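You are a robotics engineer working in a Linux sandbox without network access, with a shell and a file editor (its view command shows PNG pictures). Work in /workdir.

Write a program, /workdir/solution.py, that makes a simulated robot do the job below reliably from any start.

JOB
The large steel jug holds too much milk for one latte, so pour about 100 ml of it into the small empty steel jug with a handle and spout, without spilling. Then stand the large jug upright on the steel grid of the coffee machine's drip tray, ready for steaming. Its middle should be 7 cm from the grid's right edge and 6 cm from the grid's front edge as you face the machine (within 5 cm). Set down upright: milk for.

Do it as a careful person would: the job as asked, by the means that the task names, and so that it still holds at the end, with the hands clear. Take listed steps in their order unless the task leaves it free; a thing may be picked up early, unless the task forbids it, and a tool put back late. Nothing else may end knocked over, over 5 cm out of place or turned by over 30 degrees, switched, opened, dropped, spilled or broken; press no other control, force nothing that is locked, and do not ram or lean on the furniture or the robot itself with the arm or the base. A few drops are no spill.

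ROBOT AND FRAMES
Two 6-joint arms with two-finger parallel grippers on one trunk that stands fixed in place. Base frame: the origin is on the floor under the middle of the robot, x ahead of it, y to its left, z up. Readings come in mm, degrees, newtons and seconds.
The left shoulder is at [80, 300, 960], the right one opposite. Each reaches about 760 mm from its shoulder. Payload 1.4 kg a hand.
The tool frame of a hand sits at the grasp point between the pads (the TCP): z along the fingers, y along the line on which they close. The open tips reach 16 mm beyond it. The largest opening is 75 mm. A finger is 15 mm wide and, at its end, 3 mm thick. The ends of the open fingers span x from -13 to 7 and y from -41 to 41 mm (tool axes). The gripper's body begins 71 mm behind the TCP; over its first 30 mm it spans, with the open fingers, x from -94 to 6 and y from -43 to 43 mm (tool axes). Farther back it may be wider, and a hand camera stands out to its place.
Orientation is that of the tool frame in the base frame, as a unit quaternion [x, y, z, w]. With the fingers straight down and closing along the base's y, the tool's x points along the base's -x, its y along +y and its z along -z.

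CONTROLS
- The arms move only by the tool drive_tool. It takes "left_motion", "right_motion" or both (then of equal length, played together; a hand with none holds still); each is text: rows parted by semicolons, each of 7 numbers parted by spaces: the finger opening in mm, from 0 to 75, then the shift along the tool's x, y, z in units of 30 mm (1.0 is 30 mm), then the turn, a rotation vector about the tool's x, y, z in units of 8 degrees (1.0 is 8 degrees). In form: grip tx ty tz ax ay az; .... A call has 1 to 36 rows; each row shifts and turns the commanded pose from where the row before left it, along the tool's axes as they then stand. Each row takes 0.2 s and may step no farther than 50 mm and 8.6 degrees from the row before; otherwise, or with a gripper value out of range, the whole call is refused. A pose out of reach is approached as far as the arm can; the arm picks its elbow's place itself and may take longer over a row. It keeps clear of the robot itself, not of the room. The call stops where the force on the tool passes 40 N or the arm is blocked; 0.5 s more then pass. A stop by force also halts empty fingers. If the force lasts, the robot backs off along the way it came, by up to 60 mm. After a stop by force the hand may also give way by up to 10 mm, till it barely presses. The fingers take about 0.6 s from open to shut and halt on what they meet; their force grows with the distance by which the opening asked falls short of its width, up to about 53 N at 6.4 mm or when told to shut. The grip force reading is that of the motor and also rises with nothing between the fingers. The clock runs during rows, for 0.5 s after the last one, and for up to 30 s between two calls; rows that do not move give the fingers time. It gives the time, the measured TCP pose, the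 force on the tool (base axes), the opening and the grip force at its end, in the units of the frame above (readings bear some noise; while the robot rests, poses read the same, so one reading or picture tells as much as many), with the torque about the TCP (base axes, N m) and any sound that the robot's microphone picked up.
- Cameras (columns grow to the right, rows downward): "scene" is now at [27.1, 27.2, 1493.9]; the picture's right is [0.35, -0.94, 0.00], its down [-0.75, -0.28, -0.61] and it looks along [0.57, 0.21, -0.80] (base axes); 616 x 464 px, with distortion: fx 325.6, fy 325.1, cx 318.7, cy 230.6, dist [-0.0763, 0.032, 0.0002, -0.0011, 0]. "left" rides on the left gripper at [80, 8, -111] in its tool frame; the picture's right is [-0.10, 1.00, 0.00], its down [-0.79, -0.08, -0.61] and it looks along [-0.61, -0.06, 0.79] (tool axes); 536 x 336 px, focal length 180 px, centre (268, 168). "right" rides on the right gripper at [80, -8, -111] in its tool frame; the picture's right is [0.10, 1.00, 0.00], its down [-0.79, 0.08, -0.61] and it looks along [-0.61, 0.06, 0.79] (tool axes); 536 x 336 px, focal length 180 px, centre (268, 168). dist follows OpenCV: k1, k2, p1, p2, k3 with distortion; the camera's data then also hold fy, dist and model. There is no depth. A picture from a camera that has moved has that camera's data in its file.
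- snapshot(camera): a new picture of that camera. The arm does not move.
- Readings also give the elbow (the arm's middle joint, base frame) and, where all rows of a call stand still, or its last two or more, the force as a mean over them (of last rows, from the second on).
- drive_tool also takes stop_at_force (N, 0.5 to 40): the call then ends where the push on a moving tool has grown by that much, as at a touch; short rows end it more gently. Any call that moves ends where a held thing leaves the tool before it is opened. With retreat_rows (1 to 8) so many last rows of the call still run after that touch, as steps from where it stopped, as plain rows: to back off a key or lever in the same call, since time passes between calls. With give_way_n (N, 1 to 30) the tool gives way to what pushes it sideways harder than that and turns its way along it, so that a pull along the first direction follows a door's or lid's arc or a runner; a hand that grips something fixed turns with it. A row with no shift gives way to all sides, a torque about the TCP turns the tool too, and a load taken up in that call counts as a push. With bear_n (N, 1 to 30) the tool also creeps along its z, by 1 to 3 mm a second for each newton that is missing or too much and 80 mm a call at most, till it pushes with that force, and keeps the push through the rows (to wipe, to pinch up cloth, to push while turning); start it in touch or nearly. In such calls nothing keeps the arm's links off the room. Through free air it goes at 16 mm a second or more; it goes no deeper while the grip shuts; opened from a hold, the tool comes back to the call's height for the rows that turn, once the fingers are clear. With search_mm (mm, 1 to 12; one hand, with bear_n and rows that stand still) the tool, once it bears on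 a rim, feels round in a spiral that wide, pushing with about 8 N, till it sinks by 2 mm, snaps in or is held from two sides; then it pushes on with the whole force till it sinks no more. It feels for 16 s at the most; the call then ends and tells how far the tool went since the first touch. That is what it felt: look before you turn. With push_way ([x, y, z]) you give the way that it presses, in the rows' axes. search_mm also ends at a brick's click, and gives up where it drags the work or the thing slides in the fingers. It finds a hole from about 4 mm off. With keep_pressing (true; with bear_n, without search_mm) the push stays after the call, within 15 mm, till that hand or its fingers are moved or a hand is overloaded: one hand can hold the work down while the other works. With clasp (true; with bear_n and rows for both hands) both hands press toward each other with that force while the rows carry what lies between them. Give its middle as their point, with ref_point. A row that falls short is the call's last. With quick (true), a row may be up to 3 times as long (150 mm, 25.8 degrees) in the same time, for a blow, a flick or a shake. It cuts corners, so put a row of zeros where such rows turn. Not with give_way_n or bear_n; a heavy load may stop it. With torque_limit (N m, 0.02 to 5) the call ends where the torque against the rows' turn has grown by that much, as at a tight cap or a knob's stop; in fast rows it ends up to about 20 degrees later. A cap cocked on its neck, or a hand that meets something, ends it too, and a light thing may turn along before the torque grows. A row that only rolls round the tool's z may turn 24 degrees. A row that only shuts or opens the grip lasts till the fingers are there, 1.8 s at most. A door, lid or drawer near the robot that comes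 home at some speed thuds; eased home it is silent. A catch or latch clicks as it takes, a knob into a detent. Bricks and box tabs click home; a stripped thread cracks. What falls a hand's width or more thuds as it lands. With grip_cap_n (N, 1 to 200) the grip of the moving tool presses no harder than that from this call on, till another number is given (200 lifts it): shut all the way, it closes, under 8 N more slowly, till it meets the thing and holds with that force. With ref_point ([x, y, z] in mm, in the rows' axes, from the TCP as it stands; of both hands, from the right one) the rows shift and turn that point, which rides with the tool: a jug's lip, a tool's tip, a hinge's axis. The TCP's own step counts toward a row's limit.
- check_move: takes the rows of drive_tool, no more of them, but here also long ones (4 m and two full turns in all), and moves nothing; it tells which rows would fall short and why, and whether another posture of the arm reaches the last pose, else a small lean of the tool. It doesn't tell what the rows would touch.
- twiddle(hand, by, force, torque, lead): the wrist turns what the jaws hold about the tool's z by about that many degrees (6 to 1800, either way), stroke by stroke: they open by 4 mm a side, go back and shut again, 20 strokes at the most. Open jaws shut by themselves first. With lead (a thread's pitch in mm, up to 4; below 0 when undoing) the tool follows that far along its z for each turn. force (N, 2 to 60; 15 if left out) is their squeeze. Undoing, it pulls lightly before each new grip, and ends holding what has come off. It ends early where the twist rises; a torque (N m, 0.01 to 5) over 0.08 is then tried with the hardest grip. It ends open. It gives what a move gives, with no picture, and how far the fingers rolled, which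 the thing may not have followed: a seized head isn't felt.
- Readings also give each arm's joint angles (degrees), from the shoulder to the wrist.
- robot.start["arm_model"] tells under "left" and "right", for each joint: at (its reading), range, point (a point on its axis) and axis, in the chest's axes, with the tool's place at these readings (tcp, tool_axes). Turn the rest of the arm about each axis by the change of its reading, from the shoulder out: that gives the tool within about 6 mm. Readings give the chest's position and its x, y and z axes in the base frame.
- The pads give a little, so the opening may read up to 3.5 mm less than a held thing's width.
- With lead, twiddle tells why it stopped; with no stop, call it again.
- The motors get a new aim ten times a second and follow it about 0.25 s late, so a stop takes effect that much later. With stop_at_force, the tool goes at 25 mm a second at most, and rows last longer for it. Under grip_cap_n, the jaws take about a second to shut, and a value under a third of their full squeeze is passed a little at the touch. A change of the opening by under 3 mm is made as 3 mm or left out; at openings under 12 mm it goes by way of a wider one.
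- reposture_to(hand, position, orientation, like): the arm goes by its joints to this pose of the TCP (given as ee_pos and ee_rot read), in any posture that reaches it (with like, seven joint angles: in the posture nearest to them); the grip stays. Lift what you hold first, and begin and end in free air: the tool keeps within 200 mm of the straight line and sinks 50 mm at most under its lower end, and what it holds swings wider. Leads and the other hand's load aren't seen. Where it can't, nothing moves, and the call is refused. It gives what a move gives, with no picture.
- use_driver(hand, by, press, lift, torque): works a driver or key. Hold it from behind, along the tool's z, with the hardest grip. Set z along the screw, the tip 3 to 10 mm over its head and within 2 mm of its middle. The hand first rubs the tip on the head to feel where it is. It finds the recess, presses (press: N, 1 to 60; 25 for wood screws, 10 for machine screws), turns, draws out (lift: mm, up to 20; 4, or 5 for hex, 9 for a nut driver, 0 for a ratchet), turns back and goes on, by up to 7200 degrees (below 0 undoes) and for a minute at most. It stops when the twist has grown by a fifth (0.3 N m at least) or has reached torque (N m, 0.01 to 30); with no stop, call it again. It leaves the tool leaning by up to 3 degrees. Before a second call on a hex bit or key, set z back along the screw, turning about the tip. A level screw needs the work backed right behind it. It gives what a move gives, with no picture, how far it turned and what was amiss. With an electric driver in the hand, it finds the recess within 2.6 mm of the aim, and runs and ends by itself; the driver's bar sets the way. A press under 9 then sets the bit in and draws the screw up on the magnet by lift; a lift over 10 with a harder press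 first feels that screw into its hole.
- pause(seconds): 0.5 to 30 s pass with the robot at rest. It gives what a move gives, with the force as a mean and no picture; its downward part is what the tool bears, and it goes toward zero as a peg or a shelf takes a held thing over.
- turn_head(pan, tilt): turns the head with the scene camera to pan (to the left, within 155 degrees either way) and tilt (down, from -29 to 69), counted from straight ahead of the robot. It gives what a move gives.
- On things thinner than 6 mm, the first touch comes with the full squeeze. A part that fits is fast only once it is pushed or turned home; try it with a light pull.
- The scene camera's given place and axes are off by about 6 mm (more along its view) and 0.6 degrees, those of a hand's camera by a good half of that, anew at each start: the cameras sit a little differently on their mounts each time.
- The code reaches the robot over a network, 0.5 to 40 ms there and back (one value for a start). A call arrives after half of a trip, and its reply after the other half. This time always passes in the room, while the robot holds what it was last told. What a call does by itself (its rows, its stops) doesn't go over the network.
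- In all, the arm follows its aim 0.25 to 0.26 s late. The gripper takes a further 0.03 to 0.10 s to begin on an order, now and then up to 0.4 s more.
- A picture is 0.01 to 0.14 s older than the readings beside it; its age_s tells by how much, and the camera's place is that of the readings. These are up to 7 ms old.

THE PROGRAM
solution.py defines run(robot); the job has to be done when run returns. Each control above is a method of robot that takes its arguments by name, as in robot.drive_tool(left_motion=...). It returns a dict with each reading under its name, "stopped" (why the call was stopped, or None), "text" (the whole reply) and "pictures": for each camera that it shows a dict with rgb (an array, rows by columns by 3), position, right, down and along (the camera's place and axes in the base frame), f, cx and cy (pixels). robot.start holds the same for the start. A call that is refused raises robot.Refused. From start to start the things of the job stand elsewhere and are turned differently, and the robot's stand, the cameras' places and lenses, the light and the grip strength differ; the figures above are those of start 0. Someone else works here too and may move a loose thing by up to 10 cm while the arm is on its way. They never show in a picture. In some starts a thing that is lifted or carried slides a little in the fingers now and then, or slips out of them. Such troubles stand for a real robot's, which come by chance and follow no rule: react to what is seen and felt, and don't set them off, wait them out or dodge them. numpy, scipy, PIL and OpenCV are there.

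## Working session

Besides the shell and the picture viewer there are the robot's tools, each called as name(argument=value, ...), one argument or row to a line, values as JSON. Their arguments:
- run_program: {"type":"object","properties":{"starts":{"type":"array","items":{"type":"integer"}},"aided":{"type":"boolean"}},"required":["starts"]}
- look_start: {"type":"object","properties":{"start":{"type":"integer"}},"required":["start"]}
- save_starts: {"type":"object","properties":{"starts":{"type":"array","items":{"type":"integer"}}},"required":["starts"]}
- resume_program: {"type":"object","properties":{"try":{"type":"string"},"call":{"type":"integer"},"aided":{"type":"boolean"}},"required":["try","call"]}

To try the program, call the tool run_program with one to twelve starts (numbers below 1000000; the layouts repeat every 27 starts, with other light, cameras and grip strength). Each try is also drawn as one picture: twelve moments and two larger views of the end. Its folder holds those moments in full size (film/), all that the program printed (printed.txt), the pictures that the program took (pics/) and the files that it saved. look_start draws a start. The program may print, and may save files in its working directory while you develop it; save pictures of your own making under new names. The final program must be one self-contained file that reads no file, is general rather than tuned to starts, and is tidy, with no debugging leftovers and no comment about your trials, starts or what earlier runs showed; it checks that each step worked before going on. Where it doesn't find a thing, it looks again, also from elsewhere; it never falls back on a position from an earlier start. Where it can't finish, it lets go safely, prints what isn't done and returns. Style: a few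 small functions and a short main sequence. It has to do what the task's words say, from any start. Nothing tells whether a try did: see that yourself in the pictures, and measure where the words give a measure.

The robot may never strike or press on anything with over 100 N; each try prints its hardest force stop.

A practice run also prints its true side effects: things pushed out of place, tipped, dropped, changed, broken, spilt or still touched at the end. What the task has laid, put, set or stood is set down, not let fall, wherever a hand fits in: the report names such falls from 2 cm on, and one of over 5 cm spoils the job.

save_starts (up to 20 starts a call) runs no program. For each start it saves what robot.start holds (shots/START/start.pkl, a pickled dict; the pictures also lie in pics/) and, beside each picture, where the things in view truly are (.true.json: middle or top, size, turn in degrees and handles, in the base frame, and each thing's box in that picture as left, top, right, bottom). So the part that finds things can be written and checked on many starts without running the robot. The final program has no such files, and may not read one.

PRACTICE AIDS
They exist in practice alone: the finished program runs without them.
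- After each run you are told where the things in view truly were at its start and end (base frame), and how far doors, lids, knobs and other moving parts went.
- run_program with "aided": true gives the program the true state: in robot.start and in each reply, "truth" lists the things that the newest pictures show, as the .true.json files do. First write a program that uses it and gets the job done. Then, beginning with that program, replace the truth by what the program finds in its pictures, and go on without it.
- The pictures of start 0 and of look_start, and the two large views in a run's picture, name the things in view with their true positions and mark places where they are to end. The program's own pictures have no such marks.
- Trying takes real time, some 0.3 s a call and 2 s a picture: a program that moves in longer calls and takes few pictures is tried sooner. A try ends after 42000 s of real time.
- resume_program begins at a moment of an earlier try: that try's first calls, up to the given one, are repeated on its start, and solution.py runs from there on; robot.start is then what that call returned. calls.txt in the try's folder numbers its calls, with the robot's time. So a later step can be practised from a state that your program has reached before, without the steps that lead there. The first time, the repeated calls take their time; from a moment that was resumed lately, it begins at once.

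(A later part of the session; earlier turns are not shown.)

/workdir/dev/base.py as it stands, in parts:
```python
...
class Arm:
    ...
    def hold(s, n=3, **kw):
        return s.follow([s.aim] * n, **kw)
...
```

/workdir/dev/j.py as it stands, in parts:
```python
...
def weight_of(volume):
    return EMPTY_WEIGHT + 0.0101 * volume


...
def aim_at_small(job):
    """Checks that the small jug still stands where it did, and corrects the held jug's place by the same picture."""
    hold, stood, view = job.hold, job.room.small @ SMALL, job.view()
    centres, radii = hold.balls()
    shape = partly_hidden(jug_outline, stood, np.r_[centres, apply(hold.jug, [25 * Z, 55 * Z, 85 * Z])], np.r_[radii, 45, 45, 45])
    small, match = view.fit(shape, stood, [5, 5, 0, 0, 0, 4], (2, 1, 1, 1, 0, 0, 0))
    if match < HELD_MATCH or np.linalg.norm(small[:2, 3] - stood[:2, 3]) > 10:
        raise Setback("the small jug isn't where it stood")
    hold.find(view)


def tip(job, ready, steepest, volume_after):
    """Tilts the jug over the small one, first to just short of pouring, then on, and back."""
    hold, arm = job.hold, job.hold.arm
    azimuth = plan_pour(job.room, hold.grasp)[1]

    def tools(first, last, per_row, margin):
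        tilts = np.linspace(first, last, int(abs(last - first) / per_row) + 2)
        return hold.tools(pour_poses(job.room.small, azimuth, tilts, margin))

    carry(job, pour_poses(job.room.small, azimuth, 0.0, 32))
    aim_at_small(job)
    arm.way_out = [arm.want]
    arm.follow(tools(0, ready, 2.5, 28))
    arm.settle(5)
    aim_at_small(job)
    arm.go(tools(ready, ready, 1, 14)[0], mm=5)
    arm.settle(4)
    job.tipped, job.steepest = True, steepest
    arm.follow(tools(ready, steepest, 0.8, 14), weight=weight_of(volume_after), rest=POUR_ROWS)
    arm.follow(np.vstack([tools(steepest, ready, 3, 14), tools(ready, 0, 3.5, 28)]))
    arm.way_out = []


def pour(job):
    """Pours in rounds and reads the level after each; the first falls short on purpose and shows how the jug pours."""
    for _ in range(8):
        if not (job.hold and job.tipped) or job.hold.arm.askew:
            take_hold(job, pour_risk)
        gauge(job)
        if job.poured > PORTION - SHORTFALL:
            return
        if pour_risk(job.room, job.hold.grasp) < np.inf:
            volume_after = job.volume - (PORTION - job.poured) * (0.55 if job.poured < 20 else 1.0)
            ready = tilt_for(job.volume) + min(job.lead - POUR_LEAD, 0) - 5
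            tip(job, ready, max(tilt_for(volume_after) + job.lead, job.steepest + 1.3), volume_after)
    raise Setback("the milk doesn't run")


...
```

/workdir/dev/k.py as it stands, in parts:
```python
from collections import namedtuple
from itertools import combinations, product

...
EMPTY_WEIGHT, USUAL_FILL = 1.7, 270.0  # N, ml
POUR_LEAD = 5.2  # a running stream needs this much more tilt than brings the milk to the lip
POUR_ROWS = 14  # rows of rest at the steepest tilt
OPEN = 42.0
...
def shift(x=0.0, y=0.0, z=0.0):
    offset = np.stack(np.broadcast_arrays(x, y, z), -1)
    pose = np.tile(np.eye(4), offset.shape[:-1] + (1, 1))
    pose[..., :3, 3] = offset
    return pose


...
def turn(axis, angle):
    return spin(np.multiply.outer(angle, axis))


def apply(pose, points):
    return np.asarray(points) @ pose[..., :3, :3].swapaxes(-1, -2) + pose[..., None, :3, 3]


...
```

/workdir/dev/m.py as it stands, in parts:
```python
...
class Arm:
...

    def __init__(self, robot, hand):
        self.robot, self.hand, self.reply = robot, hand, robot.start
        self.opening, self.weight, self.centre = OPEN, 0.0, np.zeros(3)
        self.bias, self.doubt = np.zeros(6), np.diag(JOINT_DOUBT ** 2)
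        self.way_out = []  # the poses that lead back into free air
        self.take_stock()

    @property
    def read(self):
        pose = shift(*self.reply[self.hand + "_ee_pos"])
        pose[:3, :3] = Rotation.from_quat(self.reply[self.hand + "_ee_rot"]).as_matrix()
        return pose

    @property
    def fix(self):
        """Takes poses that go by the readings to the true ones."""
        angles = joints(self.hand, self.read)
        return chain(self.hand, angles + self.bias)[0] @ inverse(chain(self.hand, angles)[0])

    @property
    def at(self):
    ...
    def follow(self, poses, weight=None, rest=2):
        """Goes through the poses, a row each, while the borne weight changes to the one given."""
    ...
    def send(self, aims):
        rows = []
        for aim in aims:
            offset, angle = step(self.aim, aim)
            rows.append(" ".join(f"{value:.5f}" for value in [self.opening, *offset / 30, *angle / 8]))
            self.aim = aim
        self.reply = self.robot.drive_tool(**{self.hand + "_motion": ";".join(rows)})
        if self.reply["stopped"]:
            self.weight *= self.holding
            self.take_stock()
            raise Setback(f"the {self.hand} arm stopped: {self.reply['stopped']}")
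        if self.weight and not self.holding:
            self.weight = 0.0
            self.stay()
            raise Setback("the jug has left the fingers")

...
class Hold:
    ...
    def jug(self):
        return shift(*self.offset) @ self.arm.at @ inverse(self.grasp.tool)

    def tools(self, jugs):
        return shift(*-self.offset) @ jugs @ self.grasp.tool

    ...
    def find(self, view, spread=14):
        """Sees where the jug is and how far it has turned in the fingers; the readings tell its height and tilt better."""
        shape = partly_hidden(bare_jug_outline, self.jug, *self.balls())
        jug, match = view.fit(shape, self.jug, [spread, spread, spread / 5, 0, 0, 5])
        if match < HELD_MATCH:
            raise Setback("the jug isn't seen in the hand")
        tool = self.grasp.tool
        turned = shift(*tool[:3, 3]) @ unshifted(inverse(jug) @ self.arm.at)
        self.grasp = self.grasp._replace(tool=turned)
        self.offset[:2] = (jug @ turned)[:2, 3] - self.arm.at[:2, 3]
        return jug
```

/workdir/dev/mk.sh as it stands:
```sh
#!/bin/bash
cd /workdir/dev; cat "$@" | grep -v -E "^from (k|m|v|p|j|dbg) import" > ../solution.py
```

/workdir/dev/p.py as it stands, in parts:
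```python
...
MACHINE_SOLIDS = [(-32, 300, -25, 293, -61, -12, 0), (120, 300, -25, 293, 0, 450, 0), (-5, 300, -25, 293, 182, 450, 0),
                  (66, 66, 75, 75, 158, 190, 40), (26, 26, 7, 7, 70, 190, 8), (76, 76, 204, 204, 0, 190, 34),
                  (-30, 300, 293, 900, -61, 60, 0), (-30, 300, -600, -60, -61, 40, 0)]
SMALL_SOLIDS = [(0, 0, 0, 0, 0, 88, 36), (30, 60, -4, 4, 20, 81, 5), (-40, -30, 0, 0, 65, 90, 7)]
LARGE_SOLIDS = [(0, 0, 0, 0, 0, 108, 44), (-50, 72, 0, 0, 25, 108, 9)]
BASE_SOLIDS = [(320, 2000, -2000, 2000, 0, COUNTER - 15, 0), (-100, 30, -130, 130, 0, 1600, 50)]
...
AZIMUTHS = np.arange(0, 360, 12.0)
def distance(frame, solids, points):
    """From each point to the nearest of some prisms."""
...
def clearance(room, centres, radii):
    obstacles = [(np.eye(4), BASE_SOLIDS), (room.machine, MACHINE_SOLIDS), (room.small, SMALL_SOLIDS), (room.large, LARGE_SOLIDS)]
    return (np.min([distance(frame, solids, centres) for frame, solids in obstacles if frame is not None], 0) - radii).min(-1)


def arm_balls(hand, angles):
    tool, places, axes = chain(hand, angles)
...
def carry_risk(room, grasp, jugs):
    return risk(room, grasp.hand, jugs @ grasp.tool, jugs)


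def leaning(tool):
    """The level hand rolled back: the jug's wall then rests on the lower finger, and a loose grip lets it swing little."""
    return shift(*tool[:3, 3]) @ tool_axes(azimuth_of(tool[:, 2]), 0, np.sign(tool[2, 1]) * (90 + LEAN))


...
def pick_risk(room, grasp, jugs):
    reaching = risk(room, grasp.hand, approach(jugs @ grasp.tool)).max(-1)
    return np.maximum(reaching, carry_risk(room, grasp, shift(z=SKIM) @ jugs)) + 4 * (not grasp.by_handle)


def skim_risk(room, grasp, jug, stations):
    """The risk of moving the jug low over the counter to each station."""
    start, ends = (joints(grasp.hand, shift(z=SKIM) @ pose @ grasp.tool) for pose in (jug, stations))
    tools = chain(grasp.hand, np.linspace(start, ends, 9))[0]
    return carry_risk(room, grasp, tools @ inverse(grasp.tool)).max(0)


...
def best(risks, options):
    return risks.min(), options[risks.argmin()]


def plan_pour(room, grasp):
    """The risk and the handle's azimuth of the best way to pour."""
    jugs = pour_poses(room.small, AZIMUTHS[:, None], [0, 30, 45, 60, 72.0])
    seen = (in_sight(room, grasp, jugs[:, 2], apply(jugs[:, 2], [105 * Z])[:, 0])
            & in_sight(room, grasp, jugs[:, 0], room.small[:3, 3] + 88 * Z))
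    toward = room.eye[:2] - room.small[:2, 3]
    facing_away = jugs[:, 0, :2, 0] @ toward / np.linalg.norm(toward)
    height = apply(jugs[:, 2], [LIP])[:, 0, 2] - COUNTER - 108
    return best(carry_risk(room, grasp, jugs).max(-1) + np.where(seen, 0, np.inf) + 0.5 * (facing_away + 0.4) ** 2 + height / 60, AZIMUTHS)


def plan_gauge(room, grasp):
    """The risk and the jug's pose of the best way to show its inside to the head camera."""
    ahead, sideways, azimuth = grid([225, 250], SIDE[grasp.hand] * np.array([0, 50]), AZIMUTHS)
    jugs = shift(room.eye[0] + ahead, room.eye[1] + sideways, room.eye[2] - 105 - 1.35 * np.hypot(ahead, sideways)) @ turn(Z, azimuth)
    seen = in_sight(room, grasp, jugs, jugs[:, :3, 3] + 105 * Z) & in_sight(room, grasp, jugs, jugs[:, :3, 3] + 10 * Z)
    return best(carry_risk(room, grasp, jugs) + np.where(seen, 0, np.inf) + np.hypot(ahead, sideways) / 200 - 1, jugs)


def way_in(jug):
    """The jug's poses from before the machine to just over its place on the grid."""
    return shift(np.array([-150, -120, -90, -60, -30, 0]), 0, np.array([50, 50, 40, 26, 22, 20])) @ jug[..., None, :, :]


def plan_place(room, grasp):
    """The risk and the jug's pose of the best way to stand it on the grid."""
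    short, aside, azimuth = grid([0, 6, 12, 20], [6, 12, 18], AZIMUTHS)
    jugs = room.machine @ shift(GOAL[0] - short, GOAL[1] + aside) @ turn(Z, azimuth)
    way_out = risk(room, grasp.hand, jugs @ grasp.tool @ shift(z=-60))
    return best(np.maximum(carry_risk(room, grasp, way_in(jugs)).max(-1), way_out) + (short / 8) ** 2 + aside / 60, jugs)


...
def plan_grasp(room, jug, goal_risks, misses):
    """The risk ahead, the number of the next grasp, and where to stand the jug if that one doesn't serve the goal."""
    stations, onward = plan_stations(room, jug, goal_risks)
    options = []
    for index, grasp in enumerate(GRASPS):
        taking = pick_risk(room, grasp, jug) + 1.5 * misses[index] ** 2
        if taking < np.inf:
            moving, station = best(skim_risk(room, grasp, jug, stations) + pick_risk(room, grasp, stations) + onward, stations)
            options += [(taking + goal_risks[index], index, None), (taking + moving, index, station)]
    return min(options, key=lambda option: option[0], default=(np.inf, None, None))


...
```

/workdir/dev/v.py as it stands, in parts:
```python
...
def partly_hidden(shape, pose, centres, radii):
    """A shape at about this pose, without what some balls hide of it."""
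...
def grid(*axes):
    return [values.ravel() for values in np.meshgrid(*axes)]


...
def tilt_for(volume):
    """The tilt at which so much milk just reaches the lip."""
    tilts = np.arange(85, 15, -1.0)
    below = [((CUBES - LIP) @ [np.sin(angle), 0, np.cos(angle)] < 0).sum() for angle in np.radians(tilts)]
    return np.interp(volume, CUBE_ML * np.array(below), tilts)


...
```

resume_program(
  try="049_start18",
  call=44,
)

```text
start 18: the program ran to its end; ended at 123 s after 2 calls; force stops 0; side effects: milk jug tipped; spilled 238 ml or g; milk jug is still touched; something was spilt; picture: runs/058_start18/film.png
truly, at the start (base frame, mm): milk jug middle [447.0, 44.0, 955.0], turned 136.0 degrees; small milk jug middle [515.0, 317.0, 945.0], turned 97.0 degrees; brewing spot top [792.0, 122.0, 961.0], turned -90.0 degrees; top coffee cabinet drawer middle [555.0, 100.0, 771.0], slid to 0.0 (shut 0.0, open 475.0)
truly, at the end (base frame, mm): milk jug middle [368.0, 18.0, 1192.0], turned -160.0 degrees; small milk jug middle [515.0, 317.0, 945.0], turned 97.0 degrees; brewing spot top [792.0, 122.0, 961.0], turned -90.0 degrees; two-cup button middle [749.0, 74.0, 1180.0], slid to -0.0 (shut 0.0, open 2.0)
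truly, parts that move: top coffee cabinet drawer slides from 0 (shut) to 475 (open) mm: 0 at the start, 0 to 0 on the way, 0 at the end; steam wand turns from 0 (shut) to 45 (open) degrees: -0 at the start, -0 to -0 on the way, -0 at the end; two-cup button slides from 0 (shut) to 2 (open) mm: -0 at the start, -0 to -0 on the way, -0 at the end; one-cup button slides from 0 (shut) to 2 (open) mm: -0 at the start, -0 to -0 on the way, -0 at the end; program button slides from 0 (shut) to 2 (open) mm: -0 at the start, -0 to -0 on the way, -0 at the end; dose dial turns from 0 (shut) to 60 (open) degrees: 60 at the start, 60 to 60 on the way, 60 at the end; grind button slides from 0 (shut) to 2 (open) mm: -0 at the start, -0 to -0 on the way, -0 at the end; power button slides from 0 (shut) to 2 (open) mm: -0 at the start, -0 to -0 on the way, -0 at the end
```

resume_program(
  try="049_start18",
  call=90,
)

```text
start 18: the program ran to its end; ended at 253 s after 2 calls; force stops 0; side effects: milk jug tipped; spilled 129 ml or g; milk jug is still touched; something was spilt; picture: runs/059_start18/film.png
truly, at the start (base frame, mm): milk jug middle [447.0, 44.0, 955.0], turned 136.0 degrees; small milk jug middle [515.0, 317.0, 945.0], turned 97.0 degrees; brewing spot top [792.0, 122.0, 961.0], turned -90.0 degrees; top coffee cabinet drawer middle [555.0, 100.0, 771.0], slid to 0.0 (shut 0.0, open 475.0)
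truly, at the end (base frame, mm): milk jug middle [363.0, 7.0, 1182.0], turned -160.0 degrees; small milk jug middle [515.0, 317.0, 945.0], turned 97.0 degrees; brewing spot top [792.0, 122.0, 961.0], turned -90.0 degrees
truly, parts that move: top coffee cabinet drawer slides from 0 (shut) to 475 (open) mm: 0 at the start, 0 to 0 on the way, 0 at the end; two-cup button slides from 0 (shut) to 2 (open) mm: -0 at the start, -0 to -0 on the way, -0 at the end; grind button slides from 0 (shut) to 2 (open) mm: -0 at the start, -0 to -0 on the way, -0 at the end; power button slides from 0 (shut) to 2 (open) mm: -0 at the start, -0 to -0 on the way, -0 at the end; dose dial turns from 0 (shut) to 60 (open) degrees: 60 at the start, 60 to 60 on the way, 60 at the end; program button slides from 0 (shut) to 2 (open) mm: -0 at the start, -0 to -0 on the way, -0 at the end; one-cup button slides from 0 (shut) to 2 (open) mm: -0 at the start, -0 to -0 on the way, -0 at the end; steam wand turns from 0 (shut) to 45 (open) degrees: -0 at the start, -0 to -0 on the way, -0 at the end
```

resume_program(
  try="049_start20",
  call=65,
)

```text
start 20: the program ran to its end; ended at 184 s after 2 calls; force stops 0; side effects: milk jug tipped; spilled 249 ml or g; milk jug is still touched; something was spilt; picture: runs/060_start20/film.png
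truly, at the start (base frame, mm): milk jug middle [554.0, -156.0, 955.0], turned -96.0 degrees; small milk jug middle [581.0, 183.0, 945.0], turned -154.0 degrees; brewing spot top [792.0, 72.0, 961.0], turned -90.0 degrees; top coffee cabinet drawer middle [555.0, 50.0, 771.0], slid to 0.0 (shut 0.0, open 475.0); tumbler middle [735.0, 360.0, 946.0], turned -90.0 degrees
truly, at the end (base frame, mm): milk jug middle [364.0, 30.0, 1196.0], turned -159.0 degrees; small milk jug middle [581.0, 183.0, 945.0], turned -154.0 degrees; two-cup button middle [749.0, 24.0, 1180.0], slid to -0.0 (shut 0.0, open 2.0); one-cup button middle [749.0, 55.0, 1180.0], slid to -0.0 (shut 0.0, open 2.0)
truly, parts that move: top coffee cabinet drawer slides from 0 (shut) to 475 (open) mm: 0 at the start, 0 to 0 on the way, 0 at the end; steam wand turns from 0 (shut) to 45 (open) degrees: -0 at the start, -0 to -0 on the way, -0 at the end; two-cup button slides from 0 (shut) to 2 (open) mm: -0 at the start, -0 to -0 on the way, -0 at the end; one-cup button slides from 0 (shut) to 2 (open) mm: -0 at the start, -0 to -0 on the way, -0 at the end; program button slides from 0 (shut) to 2 (open) mm: -0 at the start, -0 to -0 on the way, -0 at the end; steam dial turns from 0 (shut) to 60 (open) degrees: 0 at the start, 0 to 0 on the way, 0 at the end; dose dial turns from 0 (shut) to 60 (open) degrees: 60 at the start, 60 to 60 on the way, 60 at the end; grind button slides from 0 (shut) to 2 (open) mm: -0 at the start, -0 to -0 on the way, -0 at the end
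```

resume_program(
  try="049_start20",
  call=97,
)

```text
start 20: the program ran to its end; ended at 269 s after 2 calls; force stops 0; side effects: milk jug tipped; spilled 135 ml or g; milk jug is still touched; something was spilt; picture: runs/061_start20/film.png
truly, at the start (base frame, mm): milk jug middle [554.0, -156.0, 955.0], turned -96.0 degrees; small milk jug middle [581.0, 183.0, 945.0], turned -154.0 degrees; brewing spot top [792.0, 72.0, 961.0], turned -90.0 degrees; top coffee cabinet drawer middle [555.0, 50.0, 771.0], slid to 0.0 (shut 0.0, open 475.0); tumbler middle [735.0, 360.0, 946.0], turned -90.0 degrees
truly, at the end (base frame, mm): milk jug middle [360.0, 22.0, 1188.0], turned -157.0 degrees; small milk jug middle [581.0, 183.0, 945.0], turned -154.0 degrees; brewing spot top [792.0, 72.0, 961.0], turned -90.0 degrees; two-cup button middle [749.0, 24.0, 1180.0], slid to -0.0 (shut 0.0, open 2.0)
truly, parts that move: top coffee cabinet drawer slides from 0 (shut) to 475 (open) mm: 0 at the start, 0 to 0 on the way, 0 at the end; two-cup button slides from 0 (shut) to 2 (open) mm: -0 at the start, -0 to -0 on the way, -0 at the end; one-cup button slides from 0 (shut) to 2 (open) mm: -0 at the start, -0 to -0 on the way, -0 at the end; program button slides from 0 (shut) to 2 (open) mm: -0 at the start, -0 to -0 on the way, -0 at the end; grind button slides from 0 (shut) to 2 (open) mm: -0 at the start, -0 to -0 on the way, -0 at the end; power button slides from 0 (shut) to 2 (open) mm: -0 at the start, -0 to -0 on the way, -0 at the end; dose dial turns from 0 (shut) to 60 (open) degrees: 60 at the start, 60 to 60 on the way, 60 at the end; steam wand turns from 0 (shut) to 45 (open) degrees: -0 at the start,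 -0 to -0 on the way, -0 at the end
```

resume_program(
  try="049_start9",
  call=43,
)

```text
start 9: the program ran to its end; ended at 119 s after 2 calls; force stops 0; side effects: milk jug tipped; spilled 233 ml or g; milk jug is still touched; something was spilt; picture: runs/062_start9/film.png
truly, at the start (base frame, mm): milk jug middle [525.0, -37.0, 955.0], turned -20.0 degrees; small milk jug middle [560.0, 351.0, 945.0], turned -125.0 degrees; brewing spot top [792.0, 122.0, 961.0], turned -90.0 degrees; top coffee cabinet drawer middle [555.0, 100.0, 771.0], slid to 0.0 (shut 0.0, open 475.0)
truly, at the end (base frame, mm): milk jug middle [370.0, 23.0, 1193.0], turned -158.0 degrees; small milk jug middle [560.0, 351.0, 945.0], turned -125.0 degrees; brewing spot top [792.0, 122.0, 961.0], turned -90.0 degrees; two-cup button middle [749.0, 74.0, 1180.0], slid to -0.0 (shut 0.0, open 2.0); one-cup button middle [749.0, 105.0, 1180.0], slid to -0.0 (shut 0.0, open 2.0)
truly, parts that move: top coffee cabinet drawer slides from 0 (shut) to 475 (open) mm: 0 at the start, 0 to 0 on the way, 0 at the end; steam wand turns from 0 (shut) to 45 (open) degrees: -0 at the start, -0 to -0 on the way, -0 at the end; two-cup button slides from 0 (shut) to 2 (open) mm: -0 at the start, -0 to -0 on the way, -0 at the end; one-cup button slides from 0 (shut) to 2 (open) mm: -0 at the start, -0 to -0 on the way, -0 at the end; program button slides from 0 (shut) to 2 (open) mm: -0 at the start, -0 to -0 on the way, -0 at the end; steam dial turns from 0 (shut) to 60 (open) degrees: 0 at the start, 0 to 0 on the way, 0 at the end; dose dial turns from 0 (shut) to 60 (open) degrees: 60 at the start, 60 to 60 on the way, 60 at the end; grind button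 slides from 0 (shut) to 2 (open) mm: -0 at the start, -0 to -0 on the way, -0 at the end
```

resume_program(
  try="049_start9",
  call=73,
)

```text
start 9: the program ran to its end; ended at 203 s after 2 calls; force stops 0; side effects: milk jug tipped; spilled 130 ml or g; milk jug is still touched; something was spilt; picture: runs/063_start9/film.png
truly, at the start (base frame, mm): milk jug middle [525.0, -37.0, 955.0], turned -20.0 degrees; small milk jug middle [560.0, 351.0, 945.0], turned -125.0 degrees; brewing spot top [792.0, 122.0, 961.0], turned -90.0 degrees; top coffee cabinet drawer middle [555.0, 100.0, 771.0], slid to 0.0 (shut 0.0, open 475.0)
truly, at the end (base frame, mm): milk jug middle [355.0, 24.0, 1189.0], turned -148.0 degrees; small milk jug middle [560.0, 351.0, 945.0], turned -125.0 degrees; brewing spot top [792.0, 122.0, 961.0], turned -90.0 degrees
truly, parts that move: top coffee cabinet drawer slides from 0 (shut) to 475 (open) mm: 0 at the start, 0 to 0 on the way, 0 at the end; two-cup button slides from 0 (shut) to 2 (open) mm: -0 at the start, -0 to -0 on the way, -0 at the end; one-cup button slides from 0 (shut) to 2 (open) mm: -0 at the start, -0 to -0 on the way, -0 at the end; grind button slides from 0 (shut) to 2 (open) mm: -0 at the start, -0 to -0 on the way, -0 at the end; power button slides from 0 (shut) to 2 (open) mm: -0 at the start, -0 to -0 on the way, -0 at the end; dose dial turns from 0 (shut) to 60 (open) degrees: 60 at the start, 60 to 60 on the way, 60 at the end; program button slides from 0 (shut) to 2 (open) mm: -0 at the start, -0 to -0 on the way, -0 at the end; kitchen scale tare button slides from 0 (shut) to 2 (open) mm: -0 at the start, -0 to -0 on the way, -0 at the end
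```

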